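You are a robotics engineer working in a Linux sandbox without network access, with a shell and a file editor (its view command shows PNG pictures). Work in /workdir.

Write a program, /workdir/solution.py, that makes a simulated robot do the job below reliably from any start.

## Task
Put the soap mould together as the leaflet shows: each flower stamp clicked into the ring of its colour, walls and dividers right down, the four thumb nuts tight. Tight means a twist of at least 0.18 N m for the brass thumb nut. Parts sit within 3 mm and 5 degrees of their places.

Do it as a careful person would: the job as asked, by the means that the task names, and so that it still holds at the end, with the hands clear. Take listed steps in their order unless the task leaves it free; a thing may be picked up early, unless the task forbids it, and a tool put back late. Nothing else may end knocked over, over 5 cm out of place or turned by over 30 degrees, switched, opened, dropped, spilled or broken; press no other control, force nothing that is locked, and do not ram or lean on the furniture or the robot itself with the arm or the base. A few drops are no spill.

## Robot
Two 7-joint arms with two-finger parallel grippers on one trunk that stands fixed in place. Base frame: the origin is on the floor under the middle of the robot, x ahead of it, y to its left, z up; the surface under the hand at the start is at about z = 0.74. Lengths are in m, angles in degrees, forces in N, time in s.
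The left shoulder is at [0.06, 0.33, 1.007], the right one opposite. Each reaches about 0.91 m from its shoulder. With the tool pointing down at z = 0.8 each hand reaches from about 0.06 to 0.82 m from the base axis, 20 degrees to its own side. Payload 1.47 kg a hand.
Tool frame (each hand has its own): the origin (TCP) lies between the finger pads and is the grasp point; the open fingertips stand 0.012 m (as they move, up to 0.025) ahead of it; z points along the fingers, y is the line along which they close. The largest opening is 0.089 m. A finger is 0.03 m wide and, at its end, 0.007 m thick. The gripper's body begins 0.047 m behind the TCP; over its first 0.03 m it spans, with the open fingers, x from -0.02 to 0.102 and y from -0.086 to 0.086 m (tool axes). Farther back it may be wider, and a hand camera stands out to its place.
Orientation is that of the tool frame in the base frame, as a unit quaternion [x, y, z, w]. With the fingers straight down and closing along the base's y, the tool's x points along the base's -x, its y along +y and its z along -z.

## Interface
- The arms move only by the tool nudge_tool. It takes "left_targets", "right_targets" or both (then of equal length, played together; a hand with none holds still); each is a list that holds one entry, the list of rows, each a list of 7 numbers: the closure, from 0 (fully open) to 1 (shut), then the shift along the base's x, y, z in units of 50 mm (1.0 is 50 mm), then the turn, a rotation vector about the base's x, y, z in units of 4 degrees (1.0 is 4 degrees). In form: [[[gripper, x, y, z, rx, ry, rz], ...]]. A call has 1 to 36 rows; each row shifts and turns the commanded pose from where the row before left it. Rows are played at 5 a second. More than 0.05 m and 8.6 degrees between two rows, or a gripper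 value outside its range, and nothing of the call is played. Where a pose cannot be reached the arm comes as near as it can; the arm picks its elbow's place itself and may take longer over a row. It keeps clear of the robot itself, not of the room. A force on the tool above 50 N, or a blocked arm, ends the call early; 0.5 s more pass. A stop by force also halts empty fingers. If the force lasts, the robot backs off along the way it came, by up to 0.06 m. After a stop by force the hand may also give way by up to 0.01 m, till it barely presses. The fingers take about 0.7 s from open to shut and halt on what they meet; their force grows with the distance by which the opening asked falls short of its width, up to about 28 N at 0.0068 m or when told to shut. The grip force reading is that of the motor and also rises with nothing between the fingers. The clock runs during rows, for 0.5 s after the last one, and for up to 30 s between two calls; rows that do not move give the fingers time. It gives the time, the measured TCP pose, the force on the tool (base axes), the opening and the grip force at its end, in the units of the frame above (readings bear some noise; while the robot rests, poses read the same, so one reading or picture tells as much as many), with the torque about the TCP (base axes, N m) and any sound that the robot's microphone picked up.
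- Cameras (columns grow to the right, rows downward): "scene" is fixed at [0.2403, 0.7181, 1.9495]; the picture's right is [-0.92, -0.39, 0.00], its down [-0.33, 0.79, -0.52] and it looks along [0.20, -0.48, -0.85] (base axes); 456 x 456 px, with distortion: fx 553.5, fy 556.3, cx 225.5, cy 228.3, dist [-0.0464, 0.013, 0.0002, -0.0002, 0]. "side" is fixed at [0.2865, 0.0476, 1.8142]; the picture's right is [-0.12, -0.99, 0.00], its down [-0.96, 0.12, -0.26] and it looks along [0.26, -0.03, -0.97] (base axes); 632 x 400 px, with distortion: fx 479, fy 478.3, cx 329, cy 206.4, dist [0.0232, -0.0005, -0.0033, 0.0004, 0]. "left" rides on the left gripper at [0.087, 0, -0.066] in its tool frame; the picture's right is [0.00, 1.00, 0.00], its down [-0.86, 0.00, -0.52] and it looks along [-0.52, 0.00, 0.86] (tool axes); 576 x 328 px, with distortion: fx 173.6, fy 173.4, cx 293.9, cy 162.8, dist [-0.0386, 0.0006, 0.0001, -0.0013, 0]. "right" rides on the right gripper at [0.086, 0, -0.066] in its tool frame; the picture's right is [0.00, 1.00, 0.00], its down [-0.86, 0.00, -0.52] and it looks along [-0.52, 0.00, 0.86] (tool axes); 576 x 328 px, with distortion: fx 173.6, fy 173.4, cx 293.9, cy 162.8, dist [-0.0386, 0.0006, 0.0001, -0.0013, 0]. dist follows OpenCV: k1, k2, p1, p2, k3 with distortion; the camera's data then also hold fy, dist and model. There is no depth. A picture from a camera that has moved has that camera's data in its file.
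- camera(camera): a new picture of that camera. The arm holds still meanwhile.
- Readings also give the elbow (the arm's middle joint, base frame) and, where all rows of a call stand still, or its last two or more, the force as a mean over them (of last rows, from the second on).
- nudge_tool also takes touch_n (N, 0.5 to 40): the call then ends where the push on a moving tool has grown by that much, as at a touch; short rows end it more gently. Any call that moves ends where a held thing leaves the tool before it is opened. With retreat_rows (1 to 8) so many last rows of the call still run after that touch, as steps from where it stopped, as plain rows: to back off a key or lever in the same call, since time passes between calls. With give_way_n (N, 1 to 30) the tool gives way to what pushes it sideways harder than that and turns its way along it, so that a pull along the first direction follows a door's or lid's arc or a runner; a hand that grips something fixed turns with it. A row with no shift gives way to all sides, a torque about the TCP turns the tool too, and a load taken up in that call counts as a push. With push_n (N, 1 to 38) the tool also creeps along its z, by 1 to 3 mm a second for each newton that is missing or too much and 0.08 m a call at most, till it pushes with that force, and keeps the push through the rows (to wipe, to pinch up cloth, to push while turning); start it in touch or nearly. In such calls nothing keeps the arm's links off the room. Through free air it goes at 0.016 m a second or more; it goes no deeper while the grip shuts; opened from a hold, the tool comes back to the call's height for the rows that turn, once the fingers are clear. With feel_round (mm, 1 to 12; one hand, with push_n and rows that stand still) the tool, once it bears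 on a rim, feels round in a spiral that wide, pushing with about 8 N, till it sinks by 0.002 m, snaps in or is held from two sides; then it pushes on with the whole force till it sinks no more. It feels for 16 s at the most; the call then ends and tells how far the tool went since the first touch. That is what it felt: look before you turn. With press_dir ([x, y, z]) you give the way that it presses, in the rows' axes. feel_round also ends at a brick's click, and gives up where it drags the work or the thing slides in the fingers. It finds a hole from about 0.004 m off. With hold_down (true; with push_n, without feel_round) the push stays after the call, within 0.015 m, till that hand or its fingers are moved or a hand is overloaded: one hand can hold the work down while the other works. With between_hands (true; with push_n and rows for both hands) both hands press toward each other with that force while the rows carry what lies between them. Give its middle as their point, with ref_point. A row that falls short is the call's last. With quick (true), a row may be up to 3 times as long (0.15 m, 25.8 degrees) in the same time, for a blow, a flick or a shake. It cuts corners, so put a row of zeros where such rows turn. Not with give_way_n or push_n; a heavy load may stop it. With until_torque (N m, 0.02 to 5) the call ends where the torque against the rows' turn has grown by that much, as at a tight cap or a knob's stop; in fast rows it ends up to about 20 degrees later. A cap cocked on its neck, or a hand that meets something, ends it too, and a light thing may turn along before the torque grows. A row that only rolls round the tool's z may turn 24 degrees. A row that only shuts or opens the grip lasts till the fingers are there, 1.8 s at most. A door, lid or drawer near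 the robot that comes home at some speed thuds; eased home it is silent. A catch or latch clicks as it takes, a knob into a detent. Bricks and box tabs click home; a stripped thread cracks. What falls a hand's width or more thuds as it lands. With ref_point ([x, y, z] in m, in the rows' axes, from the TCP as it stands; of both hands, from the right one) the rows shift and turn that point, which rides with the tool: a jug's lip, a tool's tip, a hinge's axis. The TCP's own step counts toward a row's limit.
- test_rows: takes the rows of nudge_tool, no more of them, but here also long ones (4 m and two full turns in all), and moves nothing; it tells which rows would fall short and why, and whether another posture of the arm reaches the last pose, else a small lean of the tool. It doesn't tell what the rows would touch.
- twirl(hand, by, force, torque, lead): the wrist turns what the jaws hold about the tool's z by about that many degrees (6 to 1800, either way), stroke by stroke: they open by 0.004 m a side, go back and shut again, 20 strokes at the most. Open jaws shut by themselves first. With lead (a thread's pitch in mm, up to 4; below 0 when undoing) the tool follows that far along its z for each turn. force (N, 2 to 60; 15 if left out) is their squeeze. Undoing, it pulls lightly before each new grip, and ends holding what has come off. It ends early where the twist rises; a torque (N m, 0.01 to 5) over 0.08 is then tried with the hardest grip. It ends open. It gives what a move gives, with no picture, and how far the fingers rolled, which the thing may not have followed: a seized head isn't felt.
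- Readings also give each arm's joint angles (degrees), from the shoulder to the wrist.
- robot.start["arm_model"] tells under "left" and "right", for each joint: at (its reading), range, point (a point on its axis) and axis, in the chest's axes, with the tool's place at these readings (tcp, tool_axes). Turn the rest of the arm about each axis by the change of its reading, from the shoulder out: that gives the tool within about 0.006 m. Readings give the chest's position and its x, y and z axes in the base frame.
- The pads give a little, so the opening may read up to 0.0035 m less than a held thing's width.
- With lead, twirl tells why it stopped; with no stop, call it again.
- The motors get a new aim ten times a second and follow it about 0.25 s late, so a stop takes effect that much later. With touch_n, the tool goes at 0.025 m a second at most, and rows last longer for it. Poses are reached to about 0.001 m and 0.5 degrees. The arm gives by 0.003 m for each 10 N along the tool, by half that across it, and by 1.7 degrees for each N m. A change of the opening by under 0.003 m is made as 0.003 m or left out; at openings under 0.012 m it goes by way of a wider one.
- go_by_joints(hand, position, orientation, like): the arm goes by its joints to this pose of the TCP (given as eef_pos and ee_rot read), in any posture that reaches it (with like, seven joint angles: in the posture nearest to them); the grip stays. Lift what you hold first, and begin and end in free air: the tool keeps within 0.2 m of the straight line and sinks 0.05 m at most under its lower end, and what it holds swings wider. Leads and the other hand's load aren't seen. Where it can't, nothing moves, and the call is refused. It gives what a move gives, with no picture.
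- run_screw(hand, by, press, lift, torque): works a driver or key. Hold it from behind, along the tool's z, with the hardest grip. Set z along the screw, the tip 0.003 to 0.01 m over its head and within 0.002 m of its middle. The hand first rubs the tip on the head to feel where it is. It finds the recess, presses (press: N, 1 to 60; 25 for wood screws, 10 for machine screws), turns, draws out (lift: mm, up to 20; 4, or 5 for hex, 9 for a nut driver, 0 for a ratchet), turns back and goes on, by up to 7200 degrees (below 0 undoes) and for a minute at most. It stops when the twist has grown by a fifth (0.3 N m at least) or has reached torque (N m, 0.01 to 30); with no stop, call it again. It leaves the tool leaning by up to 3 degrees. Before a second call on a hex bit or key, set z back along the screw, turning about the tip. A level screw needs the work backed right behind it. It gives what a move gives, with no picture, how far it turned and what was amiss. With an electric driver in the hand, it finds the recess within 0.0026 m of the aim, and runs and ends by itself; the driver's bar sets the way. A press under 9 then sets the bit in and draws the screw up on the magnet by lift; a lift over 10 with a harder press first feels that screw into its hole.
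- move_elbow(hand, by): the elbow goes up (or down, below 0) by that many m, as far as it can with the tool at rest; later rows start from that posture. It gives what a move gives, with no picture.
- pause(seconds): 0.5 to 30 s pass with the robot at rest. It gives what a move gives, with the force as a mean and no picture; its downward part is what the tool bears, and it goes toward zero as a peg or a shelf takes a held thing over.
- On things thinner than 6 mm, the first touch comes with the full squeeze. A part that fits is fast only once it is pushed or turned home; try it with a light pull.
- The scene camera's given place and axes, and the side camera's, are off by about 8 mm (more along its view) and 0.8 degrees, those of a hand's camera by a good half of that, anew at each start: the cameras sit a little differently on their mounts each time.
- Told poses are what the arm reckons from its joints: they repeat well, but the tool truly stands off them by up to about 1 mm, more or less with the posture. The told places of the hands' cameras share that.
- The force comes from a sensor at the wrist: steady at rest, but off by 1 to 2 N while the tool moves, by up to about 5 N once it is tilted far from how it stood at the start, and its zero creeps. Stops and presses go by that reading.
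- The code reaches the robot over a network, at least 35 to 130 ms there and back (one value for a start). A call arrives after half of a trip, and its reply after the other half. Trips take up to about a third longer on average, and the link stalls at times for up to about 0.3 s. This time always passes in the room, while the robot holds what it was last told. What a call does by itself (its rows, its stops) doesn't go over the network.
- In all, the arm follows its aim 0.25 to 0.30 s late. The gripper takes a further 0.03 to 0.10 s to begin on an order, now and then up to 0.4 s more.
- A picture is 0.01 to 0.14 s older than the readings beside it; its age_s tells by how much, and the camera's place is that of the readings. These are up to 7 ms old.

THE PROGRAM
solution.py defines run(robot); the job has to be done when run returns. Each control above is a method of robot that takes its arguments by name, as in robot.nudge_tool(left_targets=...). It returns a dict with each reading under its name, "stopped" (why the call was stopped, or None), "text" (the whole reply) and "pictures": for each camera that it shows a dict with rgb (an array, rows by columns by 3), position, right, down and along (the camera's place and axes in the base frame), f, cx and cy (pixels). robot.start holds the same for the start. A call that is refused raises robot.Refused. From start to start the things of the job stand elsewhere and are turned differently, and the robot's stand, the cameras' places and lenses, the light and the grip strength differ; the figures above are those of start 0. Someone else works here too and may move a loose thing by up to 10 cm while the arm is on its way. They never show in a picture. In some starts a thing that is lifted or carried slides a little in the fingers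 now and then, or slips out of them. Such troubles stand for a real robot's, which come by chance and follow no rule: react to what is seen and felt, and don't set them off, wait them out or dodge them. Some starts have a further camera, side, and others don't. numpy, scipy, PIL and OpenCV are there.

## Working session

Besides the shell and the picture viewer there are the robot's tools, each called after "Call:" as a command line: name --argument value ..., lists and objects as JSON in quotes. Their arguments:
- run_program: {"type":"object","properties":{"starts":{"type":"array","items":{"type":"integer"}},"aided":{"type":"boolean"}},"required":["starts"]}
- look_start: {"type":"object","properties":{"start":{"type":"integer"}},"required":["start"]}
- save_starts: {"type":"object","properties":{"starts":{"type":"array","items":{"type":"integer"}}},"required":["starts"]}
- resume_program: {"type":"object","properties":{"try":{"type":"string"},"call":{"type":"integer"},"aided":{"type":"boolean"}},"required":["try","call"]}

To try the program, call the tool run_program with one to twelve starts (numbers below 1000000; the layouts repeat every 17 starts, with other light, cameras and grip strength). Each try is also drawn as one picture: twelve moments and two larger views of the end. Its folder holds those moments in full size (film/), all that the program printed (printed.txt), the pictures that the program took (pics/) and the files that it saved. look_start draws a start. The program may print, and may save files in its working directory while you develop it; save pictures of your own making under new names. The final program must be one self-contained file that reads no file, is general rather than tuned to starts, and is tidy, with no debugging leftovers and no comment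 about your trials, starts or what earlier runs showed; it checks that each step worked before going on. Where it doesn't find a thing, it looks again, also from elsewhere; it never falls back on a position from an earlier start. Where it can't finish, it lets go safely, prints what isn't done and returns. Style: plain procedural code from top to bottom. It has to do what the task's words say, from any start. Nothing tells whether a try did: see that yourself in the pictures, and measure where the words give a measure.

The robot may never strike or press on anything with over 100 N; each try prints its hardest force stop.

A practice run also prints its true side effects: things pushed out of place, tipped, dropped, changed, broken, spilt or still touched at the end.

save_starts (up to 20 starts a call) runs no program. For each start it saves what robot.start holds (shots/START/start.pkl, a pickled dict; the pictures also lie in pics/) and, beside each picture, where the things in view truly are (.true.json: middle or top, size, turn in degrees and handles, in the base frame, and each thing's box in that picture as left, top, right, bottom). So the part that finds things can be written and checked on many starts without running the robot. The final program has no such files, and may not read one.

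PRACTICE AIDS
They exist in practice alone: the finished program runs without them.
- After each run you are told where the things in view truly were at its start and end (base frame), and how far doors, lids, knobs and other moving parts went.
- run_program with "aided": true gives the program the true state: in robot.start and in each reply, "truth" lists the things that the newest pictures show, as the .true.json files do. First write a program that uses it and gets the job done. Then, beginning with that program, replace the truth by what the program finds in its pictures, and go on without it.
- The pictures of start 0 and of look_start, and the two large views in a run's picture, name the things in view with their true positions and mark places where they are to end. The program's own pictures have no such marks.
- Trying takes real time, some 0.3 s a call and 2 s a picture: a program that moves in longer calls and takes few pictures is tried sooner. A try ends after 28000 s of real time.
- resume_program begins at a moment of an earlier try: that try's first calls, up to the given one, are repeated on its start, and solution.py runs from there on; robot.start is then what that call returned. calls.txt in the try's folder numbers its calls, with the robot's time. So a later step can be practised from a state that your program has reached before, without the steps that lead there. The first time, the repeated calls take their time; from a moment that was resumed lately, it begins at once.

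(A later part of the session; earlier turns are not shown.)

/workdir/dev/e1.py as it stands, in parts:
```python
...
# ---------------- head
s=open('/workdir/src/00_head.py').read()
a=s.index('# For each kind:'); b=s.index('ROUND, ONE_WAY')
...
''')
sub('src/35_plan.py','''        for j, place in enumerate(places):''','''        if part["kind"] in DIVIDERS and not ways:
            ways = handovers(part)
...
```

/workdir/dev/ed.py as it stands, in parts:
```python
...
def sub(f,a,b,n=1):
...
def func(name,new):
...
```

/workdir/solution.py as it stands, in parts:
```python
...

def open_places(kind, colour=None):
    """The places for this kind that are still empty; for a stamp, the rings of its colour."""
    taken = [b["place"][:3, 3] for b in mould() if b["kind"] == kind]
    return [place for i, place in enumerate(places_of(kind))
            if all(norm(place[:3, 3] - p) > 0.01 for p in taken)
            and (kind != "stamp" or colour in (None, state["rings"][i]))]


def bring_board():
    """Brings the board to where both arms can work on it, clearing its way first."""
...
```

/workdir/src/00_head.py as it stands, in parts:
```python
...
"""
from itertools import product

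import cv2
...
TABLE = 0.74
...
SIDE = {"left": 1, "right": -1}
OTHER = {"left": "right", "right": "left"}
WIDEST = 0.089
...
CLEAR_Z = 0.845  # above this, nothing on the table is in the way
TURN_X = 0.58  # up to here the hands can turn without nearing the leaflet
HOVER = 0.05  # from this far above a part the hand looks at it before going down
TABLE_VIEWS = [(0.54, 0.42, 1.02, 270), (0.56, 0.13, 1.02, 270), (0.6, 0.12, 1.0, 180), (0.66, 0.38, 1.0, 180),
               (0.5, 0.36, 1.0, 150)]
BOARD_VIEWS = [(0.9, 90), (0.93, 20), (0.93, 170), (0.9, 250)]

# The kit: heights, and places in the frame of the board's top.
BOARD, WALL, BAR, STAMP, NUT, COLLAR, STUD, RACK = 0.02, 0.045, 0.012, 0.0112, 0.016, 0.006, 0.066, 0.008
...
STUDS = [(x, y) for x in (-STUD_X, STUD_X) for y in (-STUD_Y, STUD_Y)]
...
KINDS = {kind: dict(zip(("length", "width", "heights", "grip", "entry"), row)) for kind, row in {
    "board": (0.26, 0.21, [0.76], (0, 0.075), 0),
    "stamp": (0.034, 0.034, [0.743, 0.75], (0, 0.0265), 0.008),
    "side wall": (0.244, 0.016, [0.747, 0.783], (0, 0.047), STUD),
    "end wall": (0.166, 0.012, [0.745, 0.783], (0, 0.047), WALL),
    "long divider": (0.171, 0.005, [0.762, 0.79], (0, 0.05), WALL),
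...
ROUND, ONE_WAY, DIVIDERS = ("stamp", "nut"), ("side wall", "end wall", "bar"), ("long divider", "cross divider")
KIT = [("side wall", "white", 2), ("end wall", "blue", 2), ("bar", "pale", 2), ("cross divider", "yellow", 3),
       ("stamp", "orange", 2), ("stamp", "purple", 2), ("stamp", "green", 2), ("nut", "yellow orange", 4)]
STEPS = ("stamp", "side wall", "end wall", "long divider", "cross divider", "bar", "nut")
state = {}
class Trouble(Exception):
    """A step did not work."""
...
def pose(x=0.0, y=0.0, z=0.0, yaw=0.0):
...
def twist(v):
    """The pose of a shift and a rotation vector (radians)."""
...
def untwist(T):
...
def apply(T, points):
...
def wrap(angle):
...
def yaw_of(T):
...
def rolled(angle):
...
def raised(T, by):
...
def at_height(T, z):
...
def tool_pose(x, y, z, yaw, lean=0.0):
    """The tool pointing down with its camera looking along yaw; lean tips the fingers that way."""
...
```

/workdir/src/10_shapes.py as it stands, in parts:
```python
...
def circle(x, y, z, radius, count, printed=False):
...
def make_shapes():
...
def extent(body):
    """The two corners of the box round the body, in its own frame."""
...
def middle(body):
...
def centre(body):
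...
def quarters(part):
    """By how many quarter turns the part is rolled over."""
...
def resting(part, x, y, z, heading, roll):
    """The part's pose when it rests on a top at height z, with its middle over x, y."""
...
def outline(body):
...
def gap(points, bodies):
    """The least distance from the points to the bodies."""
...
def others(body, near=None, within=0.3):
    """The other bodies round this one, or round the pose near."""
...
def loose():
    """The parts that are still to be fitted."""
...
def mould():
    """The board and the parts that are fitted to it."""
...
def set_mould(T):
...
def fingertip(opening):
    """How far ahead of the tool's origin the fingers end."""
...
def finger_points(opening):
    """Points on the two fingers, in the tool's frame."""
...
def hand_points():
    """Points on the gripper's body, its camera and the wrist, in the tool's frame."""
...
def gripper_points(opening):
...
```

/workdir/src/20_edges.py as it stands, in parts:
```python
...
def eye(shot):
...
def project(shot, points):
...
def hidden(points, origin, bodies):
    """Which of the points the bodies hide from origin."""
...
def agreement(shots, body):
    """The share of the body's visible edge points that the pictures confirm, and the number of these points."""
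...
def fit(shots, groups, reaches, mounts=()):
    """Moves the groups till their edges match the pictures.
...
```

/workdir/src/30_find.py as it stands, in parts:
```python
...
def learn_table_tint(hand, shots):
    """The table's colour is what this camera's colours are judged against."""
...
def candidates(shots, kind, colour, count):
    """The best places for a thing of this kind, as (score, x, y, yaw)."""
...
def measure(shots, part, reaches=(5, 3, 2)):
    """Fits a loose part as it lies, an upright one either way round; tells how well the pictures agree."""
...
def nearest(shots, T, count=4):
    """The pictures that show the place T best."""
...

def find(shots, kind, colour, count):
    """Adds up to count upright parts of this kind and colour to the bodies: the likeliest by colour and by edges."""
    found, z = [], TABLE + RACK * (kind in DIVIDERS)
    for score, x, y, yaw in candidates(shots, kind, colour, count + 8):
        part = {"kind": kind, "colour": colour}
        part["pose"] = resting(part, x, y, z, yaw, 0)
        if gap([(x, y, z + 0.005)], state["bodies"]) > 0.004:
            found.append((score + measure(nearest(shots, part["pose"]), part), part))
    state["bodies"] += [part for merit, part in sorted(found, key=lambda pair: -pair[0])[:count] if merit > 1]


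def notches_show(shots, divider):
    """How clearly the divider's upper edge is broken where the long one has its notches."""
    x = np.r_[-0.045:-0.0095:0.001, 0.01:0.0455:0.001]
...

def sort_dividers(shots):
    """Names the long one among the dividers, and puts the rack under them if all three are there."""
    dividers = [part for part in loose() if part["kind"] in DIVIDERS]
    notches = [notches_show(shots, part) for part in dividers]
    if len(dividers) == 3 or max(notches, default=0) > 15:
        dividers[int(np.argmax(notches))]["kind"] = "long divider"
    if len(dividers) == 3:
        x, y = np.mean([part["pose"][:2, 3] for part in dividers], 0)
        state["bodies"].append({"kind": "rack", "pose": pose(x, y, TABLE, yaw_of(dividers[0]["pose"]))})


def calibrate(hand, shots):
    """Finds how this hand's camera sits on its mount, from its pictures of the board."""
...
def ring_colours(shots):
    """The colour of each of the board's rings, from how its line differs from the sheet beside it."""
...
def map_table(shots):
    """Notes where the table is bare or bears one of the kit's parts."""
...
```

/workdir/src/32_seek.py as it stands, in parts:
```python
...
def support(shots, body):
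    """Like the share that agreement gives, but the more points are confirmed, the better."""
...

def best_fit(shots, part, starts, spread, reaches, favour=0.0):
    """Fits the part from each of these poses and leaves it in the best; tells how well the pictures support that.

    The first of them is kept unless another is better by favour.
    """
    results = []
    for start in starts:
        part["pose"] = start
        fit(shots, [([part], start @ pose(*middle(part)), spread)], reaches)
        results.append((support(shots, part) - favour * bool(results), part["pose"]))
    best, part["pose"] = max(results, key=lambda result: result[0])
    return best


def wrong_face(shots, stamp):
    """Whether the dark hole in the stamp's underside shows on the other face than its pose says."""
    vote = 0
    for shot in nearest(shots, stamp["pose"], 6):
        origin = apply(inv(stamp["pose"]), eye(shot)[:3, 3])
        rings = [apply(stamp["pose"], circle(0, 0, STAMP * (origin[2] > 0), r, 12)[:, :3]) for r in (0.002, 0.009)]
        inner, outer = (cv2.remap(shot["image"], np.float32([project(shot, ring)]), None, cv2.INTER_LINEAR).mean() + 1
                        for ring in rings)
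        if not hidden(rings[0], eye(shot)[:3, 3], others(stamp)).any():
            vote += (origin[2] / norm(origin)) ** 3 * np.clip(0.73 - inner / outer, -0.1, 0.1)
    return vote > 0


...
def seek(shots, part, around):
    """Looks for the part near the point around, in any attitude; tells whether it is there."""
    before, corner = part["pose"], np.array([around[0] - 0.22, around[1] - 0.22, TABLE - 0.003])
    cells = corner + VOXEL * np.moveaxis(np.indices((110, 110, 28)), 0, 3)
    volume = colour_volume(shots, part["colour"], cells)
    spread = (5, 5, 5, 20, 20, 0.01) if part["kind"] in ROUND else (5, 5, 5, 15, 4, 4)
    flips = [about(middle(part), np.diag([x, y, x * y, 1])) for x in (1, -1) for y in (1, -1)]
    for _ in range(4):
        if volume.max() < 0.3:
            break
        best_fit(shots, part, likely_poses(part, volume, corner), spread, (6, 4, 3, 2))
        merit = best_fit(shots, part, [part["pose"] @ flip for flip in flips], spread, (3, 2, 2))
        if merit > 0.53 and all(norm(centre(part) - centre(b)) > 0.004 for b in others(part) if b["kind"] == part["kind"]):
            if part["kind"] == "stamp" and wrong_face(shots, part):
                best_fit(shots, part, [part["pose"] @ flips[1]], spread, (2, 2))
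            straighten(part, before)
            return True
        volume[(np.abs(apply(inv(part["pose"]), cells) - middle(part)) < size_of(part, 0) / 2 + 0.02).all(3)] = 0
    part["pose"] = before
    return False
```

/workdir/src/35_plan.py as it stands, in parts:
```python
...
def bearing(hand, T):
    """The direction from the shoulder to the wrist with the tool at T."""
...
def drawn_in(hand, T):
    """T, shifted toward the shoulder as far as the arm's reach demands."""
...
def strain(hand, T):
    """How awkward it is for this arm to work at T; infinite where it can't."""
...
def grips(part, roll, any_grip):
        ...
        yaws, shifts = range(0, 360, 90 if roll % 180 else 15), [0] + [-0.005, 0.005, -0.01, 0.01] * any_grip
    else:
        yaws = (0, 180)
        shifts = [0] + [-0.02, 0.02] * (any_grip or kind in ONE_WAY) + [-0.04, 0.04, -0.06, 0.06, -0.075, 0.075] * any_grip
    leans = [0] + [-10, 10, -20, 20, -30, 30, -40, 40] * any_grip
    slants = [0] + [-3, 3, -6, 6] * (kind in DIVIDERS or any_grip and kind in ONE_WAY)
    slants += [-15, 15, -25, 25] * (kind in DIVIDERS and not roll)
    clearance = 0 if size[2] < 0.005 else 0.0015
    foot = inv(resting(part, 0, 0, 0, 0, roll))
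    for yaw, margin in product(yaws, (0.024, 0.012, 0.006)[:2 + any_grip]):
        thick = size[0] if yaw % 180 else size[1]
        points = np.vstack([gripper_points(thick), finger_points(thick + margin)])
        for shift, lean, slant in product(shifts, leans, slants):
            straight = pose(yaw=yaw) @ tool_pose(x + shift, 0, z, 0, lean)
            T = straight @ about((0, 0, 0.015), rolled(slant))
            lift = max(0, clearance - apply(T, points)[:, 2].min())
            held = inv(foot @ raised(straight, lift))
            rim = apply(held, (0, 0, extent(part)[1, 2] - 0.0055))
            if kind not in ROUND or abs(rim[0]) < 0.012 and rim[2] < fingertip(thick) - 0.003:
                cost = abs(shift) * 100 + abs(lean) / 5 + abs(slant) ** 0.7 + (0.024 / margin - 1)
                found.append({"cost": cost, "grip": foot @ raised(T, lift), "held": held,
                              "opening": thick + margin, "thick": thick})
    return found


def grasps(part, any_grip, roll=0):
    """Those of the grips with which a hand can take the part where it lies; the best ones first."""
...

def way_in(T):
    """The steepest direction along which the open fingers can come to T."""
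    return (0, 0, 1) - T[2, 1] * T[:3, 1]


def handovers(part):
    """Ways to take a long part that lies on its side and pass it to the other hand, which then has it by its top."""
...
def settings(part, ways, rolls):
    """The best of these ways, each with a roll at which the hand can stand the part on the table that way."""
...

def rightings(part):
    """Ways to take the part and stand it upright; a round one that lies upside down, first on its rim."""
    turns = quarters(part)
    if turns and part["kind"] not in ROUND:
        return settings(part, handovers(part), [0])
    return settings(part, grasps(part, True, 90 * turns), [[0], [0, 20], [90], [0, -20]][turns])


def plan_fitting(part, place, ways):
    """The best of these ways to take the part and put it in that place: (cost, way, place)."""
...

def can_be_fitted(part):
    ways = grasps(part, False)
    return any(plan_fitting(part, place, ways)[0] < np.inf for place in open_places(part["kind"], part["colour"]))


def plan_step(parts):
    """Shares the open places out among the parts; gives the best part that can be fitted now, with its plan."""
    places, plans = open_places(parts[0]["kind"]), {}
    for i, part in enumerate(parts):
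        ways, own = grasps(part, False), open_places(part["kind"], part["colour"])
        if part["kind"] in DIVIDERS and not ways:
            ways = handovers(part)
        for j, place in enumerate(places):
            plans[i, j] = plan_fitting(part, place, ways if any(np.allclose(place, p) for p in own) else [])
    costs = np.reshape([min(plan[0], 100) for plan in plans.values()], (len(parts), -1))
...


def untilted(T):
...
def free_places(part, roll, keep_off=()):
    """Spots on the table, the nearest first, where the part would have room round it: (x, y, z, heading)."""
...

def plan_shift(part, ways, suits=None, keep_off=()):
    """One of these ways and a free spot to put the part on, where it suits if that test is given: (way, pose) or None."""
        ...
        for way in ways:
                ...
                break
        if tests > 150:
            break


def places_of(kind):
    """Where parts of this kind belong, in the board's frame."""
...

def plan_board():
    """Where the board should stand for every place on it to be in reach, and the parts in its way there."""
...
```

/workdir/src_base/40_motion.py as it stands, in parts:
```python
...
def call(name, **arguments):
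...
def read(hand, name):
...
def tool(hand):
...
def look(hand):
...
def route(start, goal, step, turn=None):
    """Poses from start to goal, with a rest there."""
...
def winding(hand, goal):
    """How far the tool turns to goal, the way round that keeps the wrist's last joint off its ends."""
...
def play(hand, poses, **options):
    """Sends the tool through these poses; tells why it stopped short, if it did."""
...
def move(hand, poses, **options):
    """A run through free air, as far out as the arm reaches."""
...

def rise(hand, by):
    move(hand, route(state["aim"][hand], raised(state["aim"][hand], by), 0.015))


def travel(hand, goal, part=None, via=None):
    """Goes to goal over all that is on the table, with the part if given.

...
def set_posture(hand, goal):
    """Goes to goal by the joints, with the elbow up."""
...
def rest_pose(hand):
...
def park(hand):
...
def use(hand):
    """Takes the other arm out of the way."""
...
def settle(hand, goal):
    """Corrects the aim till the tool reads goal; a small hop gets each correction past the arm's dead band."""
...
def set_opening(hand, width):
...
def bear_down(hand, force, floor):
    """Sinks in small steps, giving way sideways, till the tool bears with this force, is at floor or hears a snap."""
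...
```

```bash
cd /workdir/dev; cat > e2.py <<'EOF'
from ed import *
sub('src/35_plan.py','''            rim = apply(held, (0, 0, extent(part)[1, 2] - 0.0055))
            if kind not in ROUND or abs(rim[0]) < 0.012 and rim[2] < fingertip(thick) - 0.003:
''','''            across, _, along = apply(held, rim).T
            if kind not in ROUND or ((np.abs(across) < 0.012) & (along < fingertip(thick) - 0.002)).sum() >= 3:
''')
sub('src/35_plan.py','''    foot = inv(resting(part, 0, 0, 0, 0, roll))
''','''    foot = inv(resting(part, 0, 0, 0, 0, roll))
    rim = [(0, 0, extent(part)[1, 2] - 0.002 * k) for k in range(6)]  # where the pads meet a round part
''')
sub('src/35_plan.py','tests > 150','tests > 40')
EOF
python3 e2.py; export OMP_NUM_THREADS=1; (timeout 550 python3 t9.py 0 > /tmp/o0 2>&1 &  timeout 550 python3 t9.py 1 > /tmp/o1 2>&1; wait); cat /tmp/o0 /tmp/o1 | grep -v ' fit ' ; cat /tmp/o0 /tmp/o1 | grep -c ' fit '
```

```text
021 121 228 end wall [-44.   0. -90.] [ 0.49 -0.13  0.75] right(25) left c12.0 roll 0 HO t3.0
021 123 122 stamp [ 90.   0. 180.] [ 0.37 -0.24  0.75] right(3) right c6.3 roll 90  t0.9
021 123 89 stamp [ 77.   0. 180.] [ 0.41 -0.05  0.75] right(0) shift(50) left c0.0 roll 180  t7.1
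021 130 204 nut [160.   0.   0.] [ 0.54 -0.07  0.77] right(50) left c3.9 roll 0  t2.8
021 130 260 end wall [  8.   0. -90.] [ 0.6  -0.24  0.75] right(0) shift(0) NONE t2.7
021 130 89 stamp [100.   0. 180.] [ 0.51 -0.36  0.75] right(1) right c7.8 roll 90  t1.9
021 131 137 stamp [101.   0. 125.] [ 0.57 -0.23  0.76] right(0) shift(16) right c8.4 roll 90  t1.1
021 131 184 stamp [35.  0.  0.] [ 0.47 -0.41  0.75] right(20) right c2.8 roll 0  t1.4
021 131 280 end wall [ 20.   0. -90.] [ 0.56 -0.25  0.75] right(25) left c13.0 roll 0 HO t3.8
024 124 194 stamp [-111.    0. -180.] [0.66 0.04 0.75] right(0) shift(50) right c1.8 roll 180  t4.3
024 124 251 stamp [-38.   0.   0.] [ 0.6  -0.22  0.75] right(25) right c0.0 roll 0  t1.7
024 124 307 nut [-31.   0. 180.] [0.51 0.06 0.75] right(6) right c8.8 roll 90  t1.4
024 124 410 end wall [5. 0. 0.] [ 0.7  -0.03  0.76] right(50) right c0.8 roll 0  t2.3
024 124 457 side wall [-112.    0.  -81.] [0.69 0.28 0.77] right(25) shift(25) left c4.7 roll 270  t14.5
024 130 161 stamp [-126.    0.  180.] [ 0.55 -0.38  0.75] right(0) shift(25) right c0.0 roll 180  t4.4
024 130 422 end wall [-165.    0.  -90.] [ 0.59 -0.21  0.75] right(0) shift(43) right c4.3 roll 270  t6.6
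024 130 470 side wall [-103.  -10.  -89.] [0.53 0.11 0.77] right(50) right c11.3 roll 0 HO t3.5
021 121 116 stamp [ -97.    0. -180.] [ 0.55 -0.33  0.75] right(0) shift(25) right c1.0 roll 180  t5.7
021 121 198 nut [ 79.   0. 180.] [ 0.4  -0.54  0.75] right(3) right c7.7 roll 90  t0.7
021 130 113 stamp [-180.    0.  180.] [ 0.51 -0.18  0.75] right(0) shift(50) right c0.2 roll 180  t4.0
021 131 258 end wall [-26.   0. -90.] [ 0.47 -0.18  0.75] right(50) left c11.0 roll 0 HO t3.0
021 131 323 bar [12.  2. 13.] [ 0.57 -0.17  0.76] right(50) right c7.5 roll 0  t4.3
024 124 116 cross divider [93.  0. 74.] [0.71 0.23 0.77] right(25) shift(25) NONE t12.6
024 124 167 stamp [ 96.   0. 180.] [ 0.54 -0.39  0.75] right(3) right c6.3 roll 90  t3.0
024 124 388 end wall [-38.  -2. -90.] [ 0.55 -0.03  0.75] right(25) left c11.1 roll 0 HO t2.9
024 124 434 side wall [-103.    0.   90.] [0.45 0.16 0.75] right(50) left c11.0 roll 0 HO t3.6
024 130 350 nut [-98.   0.  90.] [ 0.53 -0.02  0.77] right(50) right c11.9 roll 20  t1.6
024 130 447 side wall [-27.   0.  80.] [0.6  0.41 0.75] right(0) shift(25) left c7.7 roll 90  t6.0
46
```

```bash
cd /workdir/dev; cat > e3.py <<'EOF'
from ed import *
sub('src/00_head.py','from itertools import product\n','from contextlib import suppress\nfrom itertools import islice, product\n')
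sub('src/00_head.py','''BOARD_VIEWS = [(0.9, 90), (0.93, 20), (0.93, 170), (0.9, 250)]
''','''BOARD_VIEWS = [(0.9, 90), (0.93, 20), (0.93, 170), (0.9, 250)]
SEARCH_SPOTS = [(x, y) for x in (0.42, 0.68) for y in (-0.5, -0.25, 0, 0.25, 0.5)]
''')
func('rightings','''
def as_it_lies(part):
    """Ways to take the part and put it down on the same side."""
    roll = 90 * quarters(part)
    return settings(part, grasps(part, True, roll), [roll])


def rightings(part):
    """Ways to take a part that has fallen over and stand it upright; a round one that is upside down, on its rim."""
    if part["kind"] not in ROUND:
        return settings(part, handovers(part), [0])
    ways = [dict(way, held=way["held"] @ pose(yaw=yaw_of(way["grip"]) + 90))
            for way in grasps(part, True, 90 * quarters(part))]
    return settings(part, ways, [90, -90] if quarters(part) == 2 else [0, 20, -20])
''')
func('plan_shift','''
def put_downs(part, ways, keep_off):
    """For each free spot, the best of these ways to put the part there, and its pose there."""
    for spot in free_places(part, ways[0]["roll"], keep_off) if ways else ():
        for way in ways:
            goal = resting(part, *spot, way["roll"])
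            T = goal @ inv(way["held"])
            if strain(way["hand"], T) < 1.3 and gap(apply(T, hand_points()), others(part, goal, 0.4)) > 0.008:
                yield way, goal
                break


def plan_shift(part, ways, suits=None, keep_off=()):
    """One of these ways and a free spot for the part, where it suits if that test is given: (way, pose) or None."""
    here = part["pose"]
    for way, goal in islice(put_downs(part, ways, keep_off), 0, None, 11 if suits is rightings else 1):
        part["pose"] = goal
        good = suits is None or suits(part)
        part["pose"] = here
        if good:
            return way, goal


def plan_rearranging(part):
    """A shift that brings the part nearer to where it can be taken for its place."""
    if not quarters(part):
        return plan_shift(part, as_it_lies(part), can_be_fitted)
    return (part["kind"] not in DIVIDERS and plan_shift(part, rightings(part))
            or plan_shift(part, as_it_lies(part), rightings))
''')
func('can_be_fitted','''
def over_place(part, place):
    return not quarters(part) and norm((state["board"]["pose"] @ place - part["pose"])[:2, 3]) < 0.004


def own_places(part):
    """The open places that this part may go to; if it is over one of them already, that one."""
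    places = open_places(part["kind"], part["colour"])
    return [place for place in places if over_place(part, place)] or places


def can_be_fitted(part):
    ways = grasps(part, False)
    return any(plan_fitting(part, place, ways)[0] < np.inf for place in own_places(part))
''')
sub('src/35_plan.py','ways, own = grasps(part, False), open_places(part["kind"], part["colour"])','ways, own = grasps(part, False), own_places(part)')
sub('src/35_plan.py','''def plan_board():''','''def open_places(kind, colour=None):
    """The places for this kind that are still empty; for a stamp, the rings of its colour."""
    taken = [b["place"][:3, 3] for b in mould() if b["kind"] == kind]
    return [place for i, place in enumerate(places_of(kind))
            if all(norm(place[:3, 3] - p) > 0.01 for p in taken)
            and (kind != "stamp" or colour in (None, state["rings"][i]))]


def plan_board():''')

func('find','''
def find(shots, kind, colour, count):
    """Adds count upright parts of this kind and colour, the likeliest by colour and edges, or notes them as lost."""
    found = [(0, {"kind": kind, "colour": colour, "pose": state["board"]["pose"]}) for _ in range(count)]
    z = TABLE + RACK * (kind in DIVIDERS)
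    for score, x, y, yaw in candidates(shots, kind, colour, count + 8):
        part = {"kind": kind, "colour": colour}
        part["pose"] = resting(part, x, y, z, yaw, 0)
        if gap([(x, y, z + 0.005)], state["bodies"]) > 0.004:
            found.append((score + measure(nearest(shots, part["pose"]), part), part))
    for merit, part in sorted(found, key=lambda pair: -pair[0])[:count]:
        state["bodies" if merit > 1 else "lost"].append(part)
''')
func('sort_dividers','''
def sort_dividers(shots):
    """Names the long one among the dividers, and puts the rack under them if all three are there."""
    dividers, lost = ([part for part in parts if part["kind"] in DIVIDERS] for parts in (loose(), state["lost"]))
    notches = [notches_show(shots, part) for part in dividers] + [15] * len(lost)
    (dividers + lost)[int(np.argmax(notches))]["kind"] = "long divider"
    if not lost:
        x, y = np.mean([part["pose"][:2, 3] for part in dividers], 0)
        state["bodies"].append({"kind": "rack", "pose": pose(x, y, TABLE, yaw_of(dividers[0]["pose"]))})
''')

func('travel','''
def travel(hand, goal, via=None):
    """Goes to goal over all that is on the table.

    It turns, with the tool upright, on its way between the two points via; if there are none, short of the leaflet.
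    """
    start, part, points = state["aim"][hand], state["load"][hand], gripper_points(0)
    if part:
        points = np.vstack([points, outline(dict(part, pose=part["held"]))])
    a, d = (raised(T, max(0, *(CLEAR_Z - apply(U, points)[:, 2].min() for U in (T, untilted(T))))) for T in (start, goal))
    via = via or [(min(T[0, 3], TURN_X), T[1, 3]) for T in (a, d)]
    b, c = (tool_pose(x, y, T[2, 3], yaw_of(T)) for T, (x, y) in zip((a, d), via))
    step = 0.03 if part else 0.04
    move(hand, route(start, a, 0.02) + route(a, b, step)[:-1] + route(b, c, step, winding(hand, goal))[:-1]
         + route(c, d, step) + route(d, goal, 0.02))


def feel_to(hand, goal):
    """Goes straight to goal, slowly, and stops at a touch."""
    move(hand, route(state["aim"][hand], goal, 0.005), touch_n=6)
''')
func('rise','''
def rise(hand, by):
    """Goes up, along the pads."""
    start = state["aim"][hand]
    move(hand, route(start, pose(*by * way_in(start)) @ start, 0.015))
''')
func('way_in','''
def way_in(T):
    """The steepest direction along which the open fingers can come to T."""
    up = (0, 0, 1) - T[2, 1] * T[:3, 1]
    return up / norm(up)
''')
EOF
python3 e3.py
cat > /workdir/src/50_job.py <<'EOF'
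# ---------------------------------------------------------------- looking round

def look_from(hand, views):
    """Pictures from these views: (x, y, z, yaw), the yaw as for the left hand."""
    use(hand)
    set_opening(hand, WIDEST)
    shots = []
    for x, y, z, yaw in views:
        travel(hand, drawn_in(hand, tool_pose(x, y, z, yaw * SIDE[hand])))
        shots.append(look(hand))
    return shots


def look_over_table(hand):
    """Pictures of this hand's half of the table; after each setback from slightly different places."""
    dx, dy = 0.03 * np.sin(np.array([2.0, 1.1]) * state["setbacks"])
    return look_from(hand, [(x + dx, (y + dy) * SIDE[hand], z, yaw) for x, y, z, yaw in TABLE_VIEWS])


def look_round_board(hand):
    x, y = state["board"]["pose"][:2, 3]
    return look_from(hand, [(x, y, z, yaw) for z, yaw in BOARD_VIEWS])


def hand_for(point):
    return "left" if point[1] > 0 else "right"


def look_round(point):
    """Near pictures of this point of the table from six sides."""
    hand, views = hand_for(point), []
    for turn in range(30, 360, 60):
        yaw = bearing(hand, tool_pose(*point[:2], 0.9, 0)) - SIDE[hand] * turn
        x, y, _ = apply(pose(*point[:2], 0, yaw), (-0.07, 0, 0))
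        views.append((np.clip(x, 0.32, 0.68), y, 0.9, yaw * SIDE[hand]))
    return look_from(hand, views)


def look_at_work(hand, part):
    """This hand's picture of the part over the mould; of a long part also the other hand's, from the side."""
    if part["kind"] in ROUND:
        return [look(hand)]
    helper, side, T = OTHER[hand], -SIDE[hand], part["pose"]
    x, y = (0, 0.17) if abs(T[0, 0]) > 0.7 else (-0.2, 0.09)
    goal = drawn_in(helper, tool_pose(T[0, 3] + x, T[1, 3] + side * y, 0.94, 270 * side, 25))
    if norm((tool(helper) - goal)[:3, 3]) > 0.02:
        set_opening(helper, WIDEST)
        travel(helper, goal)
    return [look(helper), look(hand)]


def find_board(shots):
    """Finds the board for the first time and learns the cameras' colours and mounts; gives the near pictures."""
    for hand in SIDE:
        learn_table_tint(hand, [s for s in shots if s["hand"] == hand])
    for _, x, y, yaw in candidates(shots, "board", "brown", 2):
        state["board"], near, shares = {"kind": "board", "pose": pose(x, y, TABLE + BOARD, yaw)}, [], []
        for hand in (state["busy"], OTHER[state["busy"]]):
            near += look_round_board(hand)
            shares.append(calibrate(hand, [s for s in shots + near if s["hand"] == hand]))
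        if min(shares) > 0.65:
            state["bodies"] = [state["board"]]
            state["rings"] = ring_colours(near)
            return near
    raise Trouble("the board is not to be seen")


def survey():
    """Finds the board and the parts that stand upright."""
    shots = look_over_table("left") + look_over_table("right")
    shots += find_board(shots)
    for kind, colour, count in KIT:
        find(shots, kind, colour, count)
    sort_dividers(shots)
    map_table(shots)


def measure_mould(shots, groups=()):
    """Fits the board with what is on it, and any further groups; tells how well the pictures agree with it.

    A second hand's camera is placed by what it sees of the mould, for the arms don't reckon quite alike.
    """
    board, helpers, mounts = state["board"], list({s["hand"] for s in shots} - {state["busy"]}), dict(state["mount"])
    set_mould(pose(*board["pose"][:2, 3], TABLE + BOARD, yaw_of(board["pose"])))
    fit(shots, [(mould(), board["pose"], (3, 3, 0.5, 0.01, 0.01, 1))] + list(groups), (6, 3, 2, 2), helpers)
    for shot in shots:
        shot["told"] = eye(shot) @ inv(mounts[shot["hand"]])
    state["mount"] = mounts
    shares, counts = np.array([agreement(shots, body) for body in mould()]).T
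    return shares @ counts / max(counts.sum(), 40)


def find_board_again():
    """Finds the board, which may have been moved."""
    before, results = state["board"]["pose"], []
    shots = look_round_board(hand_for(before[:3, 3]))
    starts = [pose(x, y, TABLE + BOARD, yaw_of(before) + wrap(2 * (yaw - yaw_of(before))) / 2)
              for _, x, y, yaw in candidates(shots, "board", "brown", 2)]
    for start in [before] + starts:
        set_mould(start)
        fit(shots, [(mould(), start, (10, 10, 0.01, 0.01, 0.01, 3))], (10, 7))
        results.append((measure_mould(shots), state["board"]["pose"]))
    share, best = max(results, key=lambda result: result[0])
    set_mould(best if share > 0.5 else before)
    if share <= 0.5:
        raise Trouble("the board is not to be seen")


def review(point, follow=True):
    """Looks round this point: loose parts that don't lie as thought count as lost, and lost ones are sought."""
    shots = look_round(point)
    for part in loose():
        before = part["pose"]
        if norm(centre(part)[:2] - point[:2]) < 0.15 and (measure(shots, part) < 0.75 or wrong_face(shots, part)):
            part["pose"] = before
            state["bodies"] = [b for b in state["bodies"] if b is not part]
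            state["lost"].append(part)
    found = []
    for part in sorted(state["lost"], key=lambda p: -KINDS[p["kind"]]["length"]):
        if seek(shots, part, point):
            state["lost"] = [p for p in state["lost"] if p is not part]
            state["bodies"].append(part)
            found.append(part)
    for part in found:
        if follow and norm(centre(part)[:2] - point[:2]) > 0.1:
            review(centre(part), False)


def search(part):
    """Looks for a lost part all over the table, beginning where it was last."""
    last = centre(part)[:2]
    for spot in [last] + sorted(SEARCH_SPOTS, key=lambda spot: norm(spot - last)):
        review(spot)
        if all(p is not part for p in state["lost"]):
            return
    state["setbacks"] += 3
    raise Trouble(f"a {part['kind']} is not to be found")


# ---------------------------------------------------------------- handling parts

def spans(hand, thick):
    """Whether the fingers are shut on something of this thickness."""
    return max(thick - 0.006, 0.0012) < read(hand, "opening") < thick + 0.004


def holds(hand):
    return bool(state["load"][hand]) and spans(hand, state["load"][hand]["way"]["thick"])


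def shut_on(part, way):
    set_opening(way["hand"], 0)
    if not spans(way["hand"], way["thick"]):
        raise Trouble(f"the fingers missed the {part['kind']}")
    part["way"], part["held"], state["load"][way["hand"]] = way, way["held"], part


def let_go(hand):
    state["load"][hand] = None
    set_opening(hand, read(hand, "opening") + 0.012)


def fit_load(shots, hand):
    """Fits the part in this hand, where it may have slid; gives how far off it may still be."""
    part = state["load"][hand]
    slides = [pose(x) for x in (0, -0.006, 0.006, -0.012, 0.012)] + [pose(z=0.006)]
    spread = (2, 2, 2, 0.3, 0.3, 0.01)
    if part["kind"] not in ROUND:
        slides += [twist([0, 0, 0, 0, tilt, 0]) for tilt in (-0.09, 0.09)]
        spread = (2, 0.5, 2, 0.2, 1.5, 0.5)
    best_fit(shots, part, [tool(hand) @ slide @ part["held"] for slide in slides], spread, (6, 3, 2, 2), tool(hand), 0.03)
    if not holds(hand) or agreement(shots, part)[0] < 0.5:
        raise Trouble(f"the {part['kind']} has slipped in the fingers")
    return spread


def hand_over(part, way):
    """Passes the part from the hand that has it by its edges to the other one, which takes it by its faces."""
    giver, taker = way["first"]["hand"], way["hand"]
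    travel(giver, tool_pose(0.55, 0.2 * SIDE[giver], 0.9, 180) @ rolled(-45 * SIDE[giver]))
    part["pose"], state["busy"] = tool(giver) @ part["held"], taker
    set_opening(taker, way["opening"])
    travel(taker, part["pose"] @ way["grip"] @ pose(z=-0.18))
    for back in (0.06, 0):
        fit_load([look(giver), look(taker)], giver)
        feel_to(taker, part["pose"] @ way["grip"] @ pose(z=-back))
    shut_on(part, way)
    let_go(giver)
    rise(giver, 0.18)
    park(giver)


def take(part, way):
    """Closes the fingers on the part, having seen on the way and at the last moment that it is there.

    It gives False, with the hand over the part, if that lies the other way round than was thought.
    """
    first = way.get("first", way)
    hand, before, shots, state["part"] = first["hand"], part["pose"], [], part
    use(hand)
    set_opening(hand, first["opening"])
    travel(hand, pose(*HOVER * way_in(before @ first["grip"])) @ before @ first["grip"])
    for last in (False, True):
        shots.append(look(hand))
        overall, (share, count) = measure(shots, part, (6, 3, 2, 2)), agreement(shots[-1:], part)
        if overall < 0.55 or share < 0.45 and count >= 10:
            raise Trouble(f"the {part['kind']} is not where it was")
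        if part["pose"][:3, 0] @ before[:3, 0] < 0:
            return False
        if not last or norm((part["pose"] @ first["grip"] - tool(hand))[:3, 3]) > 0.0015:
            feel_to(hand, part["pose"] @ first["grip"])
    part["origin"] = part["pose"]
    shut_on(part, first)
    if way is not first:
        hand_over(part, way)
    return True


def put_down(hand, spot):
    part = state["load"][hand]
    goal = spot @ inv(part["held"])
    fall = max(0, TABLE - apply(goal, finger_points(read(hand, "opening")))[:, 2].min())
    travel(hand, raised(goal, fall + 0.015))
    bear_down(hand, 4, goal[2, 3] - 0.01)
    let_go(hand)
    part["pose"] = pose(*(tool(hand) - goal)[:2, 3]) @ spot
    rise(hand, HOVER)


def put_back(hand):
    """Puts the held part where it was taken, or on a free spot if it had fallen."""
    part = state["load"][hand]
    spot = part["pose"] = part["origin"]
    if spot[2, 2] < 0.9999 or spot[2, 3] > TABLE + RACK + 0.003:
        plan = plan_shift(part, settings(part, [part["way"]], range(0, 360, 90)))
        if not plan:
            raise Trouble(f"there is no room for the {part['kind']}")
        spot = plan[1]
    put_down(hand, spot)


def shift_part(part, way, spot):
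    if take(part, way):
        put_down(way["hand"], spot)
        review(centre(part))


def stud_grip(hand):
    """Where this hand takes the nearer stud on its side of the board."""
    studs = apply(state["board"]["pose"], [(x, y, KINDS["board"]["grip"][1]) for x, y in STUDS])
    near = studs[np.argsort(studs[:, 0])[:2]]
    return tool_pose(*near[np.argmax(near[:, 1] * SIDE[hand])], 270 * SIDE[hand])


def shift_board(goal):
    """Slides the board toward goal by two of its studs; a short way only, if just one is in reach."""
    board = state["board"]
    hands = [hand for hand in SIDE if strain(hand, stud_grip(hand)) < np.inf]
    if not hands or len(open_places("bar")) < 2:
        raise Trouble("the board is out of reach")
    use(hands[0])
    for hand in hands:
        set_opening(hand, 0.035)
        travel(hand, raised(stud_grip(hand), HOVER))
        if measure_mould([look(hand)]) < 0.55:
            raise Trouble("the board is not where it was")
        feel_to(hand, stud_grip(hand))
    for hand in hands:
        set_opening(hand, 0)
        if not spans(hand, 0.008):
            raise Trouble("the fingers missed the board's stud")
    shift, start = (goal - board["pose"])[:2, 3], tool(hands[0])
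    shift *= 1 if len(hands) == 2 else min(1, 0.04 / norm(shift))
    rows = [[1.0, *(float(v) for v in shift / 34 / 0.05), 0, 0, 0, 0]] * 34 + [[1.0] + [0] * 6] * 2
    stopped = call("nudge_tool", touch_n=25, **{f"{hand}_targets": [rows] for hand in hands})["stopped"]
    set_mould(pose(*(tool(hands[0]) - start)[:2, 3]) @ board["pose"])
    for hand in hands:
        state["aim"][hand] = tool(hand)
        let_go(hand)
        rise(hand, HOVER)
    if measure_mould([look(hand) for hand in hands]) < 0.55 or stopped:
        raise Trouble("the board did not follow the hands")


def measure_load(hand):
    """Measures the held part and the mould together."""
    part = state["load"][hand]
    part["pose"] = tool(hand) @ part["held"]
    shots = look_at_work(hand, part)
    if measure_mould(shots) < 0.4:
        raise Trouble("the board is not where it was")
    measure_mould(shots, [([part], tool(hand), fit_load(shots, hand))])
    part["held"] = inv(tool(hand)) @ part["pose"]
    slide = np.abs(untwist(part["held"] @ inv(part["way"]["held"])))
    if slide[0] > (0.002 if part["kind"] == "nut" else 0.008) or slide[2] > 0.008 or np.degrees(slide[4]) > 6:
        raise Trouble(f"the {part['kind']} has slid too far in the fingers")


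def line_up(hand, over):
    """Brings the held part, which is near it, to the pose over in the board's frame."""
    for _ in range(3):
        measure_load(hand)
        goal = state["board"]["pose"] @ over @ inv(state["load"][hand]["held"])
        miss = untwist(inv(goal) @ tool(hand))
        settle(hand, goal)
        if norm(miss[:2]) < 0.003 and np.degrees(norm(miss[3:])) < 2:
            return


def way_round(hand, place):
    """Two points by which a nut gets to its stud without passing over the mould's cavities."""
    board = state["board"]["pose"]
    x, y, _ = apply(inv(board), tool(hand)[:3, 3])
    first, second = apply(board, [(x, np.copysign(max(abs(y), 0.135), y), 0), (place[0, 3], np.copysign(0.135, y), 0)])
    return [(min(first[0], TURN_X), first[1]), second[:2]]


def insert(hand, place):
    """Lowers the held part into its place; where it bears on something, it tries again a little aside."""
    part = state["load"][hand]
    kind, entry = part["kind"], KINDS[part["kind"]]["entry"]
    travel(hand, state["board"]["pose"] @ place @ pose(z=entry + 0.012) @ inv(part["held"]),
           way_round(hand, place) if kind == "nut" else None)
    for x, y in (0, 0), (0, 0), (0.0015, 0), (-0.0015, 0), (0, 0.0015), (0, -0.0015):
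        line_up(hand, place @ pose(x, y, entry + 0.006))
        home = (state["board"]["pose"] @ place @ inv(part["held"]))[2, 3] + entry * (kind == "nut")
        bear_down(hand, 3 if kind == "nut" else 10, home - 0.005)
        if kind not in ROUND and 0.002 < tool(hand)[2, 3] - home < entry - 0.008:
            bear_down(hand, 20, home - 0.005)
        if not holds(hand):
            raise Trouble(f"the {kind} has slipped out of the fingers")
        if tool(hand)[2, 3] - home < 0.004:
            return
        rise(hand, home + entry + 0.01 - tool(hand)[2, 3])
    raise Trouble(f"the {kind} does not go into its place")


def click_in(hand, place):
    """Presses the stamp at this place home with the shut fingers."""
    top = tool_pose(*apply(state["board"]["pose"] @ place, (0, 0, STAMP + fingertip(0))), yaw_of(tool(hand)))
    rise(hand, top[2, 3] + 0.014 - tool(hand)[2, 3])
    set_opening(hand, 0)
    if norm((top - tool(hand))[:2, 3]) > 0.002:
        move(hand, route(state["aim"][hand], raised(top, 0.014), 0.01))
    for _ in range(2):
        bear_down(hand, 43, top[2, 3] - 0.004)
        if state["snapped"]:
            return
    raise Trouble("the stamp did not click")


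def tighten(hand):
    state["load"][hand] = None
    for _ in range(6):
        reply = call("twirl", hand=hand, by=1800, force=15, torque=0.25, lead=1.25)
        state["aim"][hand], state["closure"][hand] = tool(hand), float(1 - read(hand, "opening") / WIDEST)
        if reply["stopped"]:
            break
    if "torque asked" not in str(reply["stopped"]):
        raise Trouble(f"the nut did not come tight ({reply['stopped']})")


def sits_right(shots, part, place):
    part["pose"] = state["board"]["pose"] @ place
    spread = (1.5, 1.5, 2, 0.1, 0.1, 0.01) if part["kind"] in ROUND else (1.5, 1.5, 2, 0.1, 1, 0.7)
    measure_mould(shots, [([part], part["pose"], spread)])
    off = untwist(inv(state["board"]["pose"] @ place) @ part["pose"])
    return agreement(shots, part)[0] > 0.5 and np.abs(off[:3]).max() < 0.003 and np.degrees(norm(off[3:])) < 3


def check_seat(hand, part, place):
    """Looks whether the part sits in its place; from then on it counts as part of the mould."""
    part["pose"] = state["board"]["pose"] @ place
    if not sits_right(look_at_work(hand, part), part, place) and not sits_right(look_round(centre(part)), part, place):
        raise Trouble(f"the {part['kind']} does not sit right")
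    part["place"] = place
    part["pose"] = pose(*part["pose"][:2, 3], (state["board"]["pose"] @ place)[2, 3], yaw_of(part["pose"]))


def fit_part(part, way, place):
    hand = way["hand"]
    if not take(part, way):
        return
    if part["kind"] != "nut" or not over_place(part, place):
        insert(hand, place)
    if part["kind"] == "nut":
        tighten(hand)
    else:
        let_go(hand)
    if part["kind"] == "stamp" and not state["snapped"]:
        click_in(hand, place)
    rise(hand, HOVER)
    check_seat(hand, part, place)
    state["part"], state["setbacks"] = None, 0


# ---------------------------------------------------------------- the job

def bring_board():
    """Does one thing to bring all the board's places into reach; tells whether anything was left to do."""
    goal, met = plan_board()
    if met:
        here = state["board"]["pose"]
        track = [dict(state["board"], pose=here + k * (goal - here)) for k in (0.5, 1)]
        plan = plan_shift(met[0], as_it_lies(met[0]), keep_off=track)
        if not plan:
            raise Trouble(f"a {met[0]['kind']} is in the board's way")
        shift_part(met[0], *plan)
    elif np.allclose(goal, state["board"]["pose"], atol=0.005):
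        return False
    else:
        shift_board(goal)
    return True


def advance(kind):
    """Fits a part of this kind, or does one thing toward that; what has fallen on the mould comes first."""
    for part in state["lost"]:
        if part["kind"] == kind:
            return search(part)
    fallen = [p for p in loose() if centre(p)[2] > TABLE + BOARD and gap(outline(p), mould()) < 0.003]
    parts = fallen[:1] or sorted((p for p in loose() if p["kind"] == kind), key=lambda p: p["pose"][0, 3])
    plan = parts[0]["kind"] == kind and plan_step(parts)
    if plan:
        return fit_part(*plan)
    for part in parts:
        state["part"], plan = part, plan_rearranging(part)
        if plan:
            return shift_part(part, *plan)
    if not bring_board():
        raise Trouble(f"a {parts[0]['kind']} cannot be taken")


def step():
    """Does the next thing that the job needs; tells whether there was one."""
    if len(mould()) == 1 and bring_board():
        return True
    for kind in STEPS:
        if open_places(kind):
            advance(kind)
            return True
    return False


def withdraw():
    """Puts down what the hands hold and takes them to rest."""
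    for hand in sorted(SIDE, key=holds):
        state["aim"][hand], part = tool(hand), state["load"][hand]
        if holds(hand):
            with suppress(Trouble):
                put_back(hand)
        if holds(hand):
            play(hand, route(tool(hand), at_height(tool(hand), TABLE), 0.002), touch_n=4)
        if state["load"][hand]:
            part["pose"] = tool(hand) @ part["held"]
        if state["closure"][hand] == 1:
            let_go(hand)
        if tool(hand)[2, 3] < 0.93:
            with suppress(Trouble):
                rise(hand, 0.15)
        with suppress(Trouble):
            park(hand)
        set_posture(hand, rest_pose(hand))


def take_stock():
    """Finds everything at first; after a setback, the board and the part that was being handled."""
    if not state["bodies"]:
        return survey()
    find_board_again()
    if state["part"]:
        review(centre(state["part"]))


def assemble():
    for hand in SIDE:
        set_posture(hand, rest_pose(hand))
    while True:
        try:
            take_stock()
            for _ in range(60):
                if not step():
                    return
            raise Trouble("the work does not get on")
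        except Trouble as trouble:
            state["setbacks"] += 1
            if state["setbacks"] > 8:
                raise
            print(f"Looking again: {trouble}.")
        with suppress(Trouble):
            withdraw()


def run(robot):
    state.update({"robot": robot, "reading": robot.start, "shapes": make_shapes(), "random": np.random.default_rng(0),
                  "bodies": [], "lost": [], "part": None, "busy": None, "snapped": False, "setbacks": 0,
                  "table tint": {}, "mount": dict.fromkeys(SIDE, np.eye(4)),
                  "closure": dict.fromkeys(SIDE, 0.0), "load": dict.fromkeys(SIDE)})
    state["aim"] = {hand: tool(hand) for hand in SIDE}
    try:
        assemble()
        print("The mould is assembled.")
    except Trouble as trouble:
        left = [f"{len(open_places(kind))} x {kind}" for kind in STEPS if open_places(kind)] if state["bodies"] else STEPS
        print(f"Not finished: {trouble}. Still to be fitted: {', '.join(left)}.")
    try:
        withdraw()
    except Trouble as trouble:
        print(f"The hands are not back at rest: {trouble}.")
EOF
cat > e4.py <<'EOF'
from ed import *
func('best_fit','''
def best_fit(shots, part, starts, spread, reaches, frame=None, favour=0.0):
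    """Fits the part from each of these poses and leaves it in the best; tells how well the pictures support that.

    The spread holds in the frame if one is given, else in the part's. The first pose has a lead of favour.
    """
    results = []
    for start in starts:
        part["pose"] = start
        fit(shots, [([part], start @ pose(*middle(part)) if frame is None else frame, spread)], reaches)
        results.append((support(shots, part) - favour * bool(results), part["pose"]))
    best, part["pose"] = max(results, key=lambda result: result[0])
    return best
''')
func('wrong_face','''
def wrong_face(shots, part):
    """Whether this is a stamp, and the dark hole in its underside shows on the other face than its pose says."""
    vote = 0
    for shot in nearest(shots, part["pose"], 6) if part["kind"] == "stamp" else ():
        origin = apply(inv(part["pose"]), eye(shot)[:3, 3])
        rings = [apply(part["pose"], circle(0, 0, STAMP * (origin[2] > 0), r, 12)[:, :3]) for r in (0.002, 0.009)]
        inner, outer = (cv2.remap(shot["image"], np.float32([project(shot, ring)]), None, cv2.INTER_LINEAR).mean() + 1
                        for ring in rings)
        if not hidden(rings[0], eye(shot)[:3, 3], others(part)).any():
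            vote += (origin[2] / norm(origin)) ** 3 * np.clip(0.73 - inner / outer, -0.1, 0.1)
    return vote > 0
''')
sub('src/32_seek.py','if part["kind"] == "stamp" and wrong_face(shots, part):','if wrong_face(shots, part):')
EOF
python3 e4.py; grep -h "mould.*| nut" ../runs/020_start1*/log.txt | awk '{$1="";$2="";print}' | sed 's/.*| nut//' | head -60 | paste - - - | cut -c1-200
```

```text
grep: ../runs/020_start1*/log.txt: No such file or directory
```

```bash
cd /workdir/runs; ls 020_start100 | head -20; grep -h "mould.*| nut" 020_start1*/printed.txt | sed 's/.*| nut//' | head -75 | paste - - - | cut -c1-200
```

```text
calls.txt
film.png
printed.txt
solution.py
state128.pkl
state163.pkl
state197.pkl
state232.pkl
state266.pkl
state304.pkl
state343.pkl
state377.pkl
state40.pkl
state410.pkl
state450.pkl
state488.pkl
state537.pkl
state547.pkl
state58.pkl
state584.pkl
 [-0.5 -0.8  0.3  0.1  0.1  0. ] 0.91/33	 [ 0.4 -0.  -0.7 -0.  -0.   0. ] 1.00/41	 [ 0.6 -1.   0.6  0.  -0.  -0. ] 0.88/33
 [-1.   0.4 -1.2 -0.   0.  -0. ] 1.00/41	 [-0.2  0.4  0.1  0.   0.   0. ] 0.97/34	 [-0.6 -0.1 -0.1  0.  -0.   0. ] 0.98/41
 [-0.5  0.4 -0.1 -0.  -0.   0. ] 1.00/33	 [-0.4 -0.2 -0.7 -0.  -0.  -0. ] 1.00/40	 [ 0.1 -0.1  0.6 -0.   0.  -0. ] 0.86/36
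 [-0.8 -1.1  0.1  0.   0.   0. ] 0.95/40	 [ 0.1  0.7  0.3 -0.   0.  -0. ] 0.97/37	 [-0.  -0.3 -0.1 -0.   0.   0. ] 0.90/41
 [ 1.1 -0.3  0.4  0.   0.1 -0. ] 0.96/24	 [-1.1 -0.2 -0.6 -0.  -0.  -0. ] 1.00/41	 [-0.1  1.8  0.2 -0.1 -0.  -0. ] 1.00/35
 [-0.2 -1.3  0.6 -0.  -0.  -0. ] 0.88/41	 [-0.2 -0.9  1.1 -0.   0.   0. ] 0.91/32	 [ 0.5 -0.2 -1.1  0.   0.   0. ] 1.00/41
 [-0.8 -0.6 -0.1 -0.  -0.   0. ] 0.87/31	 [ 0.   0.5 -1.   0.  -0.   0. ] 1.00/40	 [-0.7 -1.  -0.9 -0.   0.   0. ] 0.45/33
 [-0.   0.1  0.7 -0.1  0.1  0. ] 1.00/35	 [ 0.2  0.2 -1.3  0.  -0.  -0. ] 0.98/41	 [ 0.9 -0.3 -0.3 -0.  -0.  -0. ] 0.94/33
 [ 0.3  0.   1.   0.  -0.  -0. ] 0.93/40	 [-0.1 -0.4  1.   0.  -0.1 -0. ] 0.97/35	 [-0.2  0.6 -1.9 -0.  -0.   0. ] 0.95/41
 [ 0.4 -0.9  0.4  0.   0.  -0. ] 0.97/35	 [ 0.6  0.7 -0.2  0.   0.  -0. ] 1.00/42	 [ 0.3 -0.   0.8 -0.  -0.   0. ] 1.00/33
 [ 0.2  0.2 -0.8  0.  -0.   0. ] 0.98/41	 [ 0.2  0.8  0.2 -0.1 -0.   0. ] 0.81/32	 [-1.  -0.1 -0.1  0.  -0.   0. ] 0.88/42
 [-0.5 -0.   0.5 -0.1  0.   0. ] 1.00/41	 [-1.1 -0.8 -0.   0.   0.   0. ] 0.88/41	 [ 0.3 -0.8  0.4 -0.   0.   0. ] 0.84/32
 [-1.2 -0.1 -0.3 -0.  -0.   0. ] 1.00/41	 [ 0.7  0.6  0.9  0.   0.  -0. ] 1.00/34	 [ 0.   0.3  0.9  0.   0.  -0. ] 0.95/40
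 [ 0.1 -0.3  1.6  0.   0.  -0. ] 0.90/31	 [ 0.3 -0.2 -0.  -0.  -0.  -0. ] 0.93/42	 [-0.2  0.2  1.4  0.   0.1 -0. ] 0.97/32
 [-0.1 -0.8  0.7 -0.   0.   0. ] 0.93/41	 [ 1.   0.4  1.1 -0.   0.   0. ] 0.96/23	 [ 0.  -0.7 -0.9  0.   0.  -0. ] 0.93/41
 [-0.4  0.3  0.6 -0.   0.1  0. ] 0.98/46	 [ 0.3 -0.4 -0.1 -0.   0.   0. ] 0.90/41	 [ 0.1  0.   1.7  0.   0.  -0. ] 0.94/36
 [-0.4 -0.8 -0.1 -0.   0.   0. ] 0.90/41	 [ 0.1 -0.2  0.8  0.   0.   0. ] 0.97/33	 [-0.6 -0.3 -0.4 -0.  -0.   0. ] 0.95/41
 [-0.1 -0.5 -0.4  0.1 -0.1 -0. ] 1.00/33	 [-0.4 -0.2 -0.3  0.  -0.  -0. ] 1.00/41	 [-0.2 -0.7  0.1  0.1  0.  -0. ] 0.97/38
 [ 0.4 -0.1  0.6 -0.  -0.   0. ] 0.90/41	 [ 0.3 -1.6  1.2  0.  -0.1 -0. ] 0.97/32	 [-0.1  0.1 -0.3 -0.   0.   0. ] 0.90/41
 [-0.1 -0.7  0.2  0.  -0.   0. ] 0.92/38	 [ 1.5 -1.   2.3  0.   0.   0. ] 0.95/41	 [ 1.3 -0.6  2.2  0.   0.   0. ] 0.93/27
 [-1.2  0.5 -0.7  0.  -0.   0. ] 1.00/42	 [ 0.3 -0.7  0.9 -0.   0.   0. ] 0.97/34	 [ 1.  -0.6  1.9  0.   0.  -0. ] 0.88/41
```

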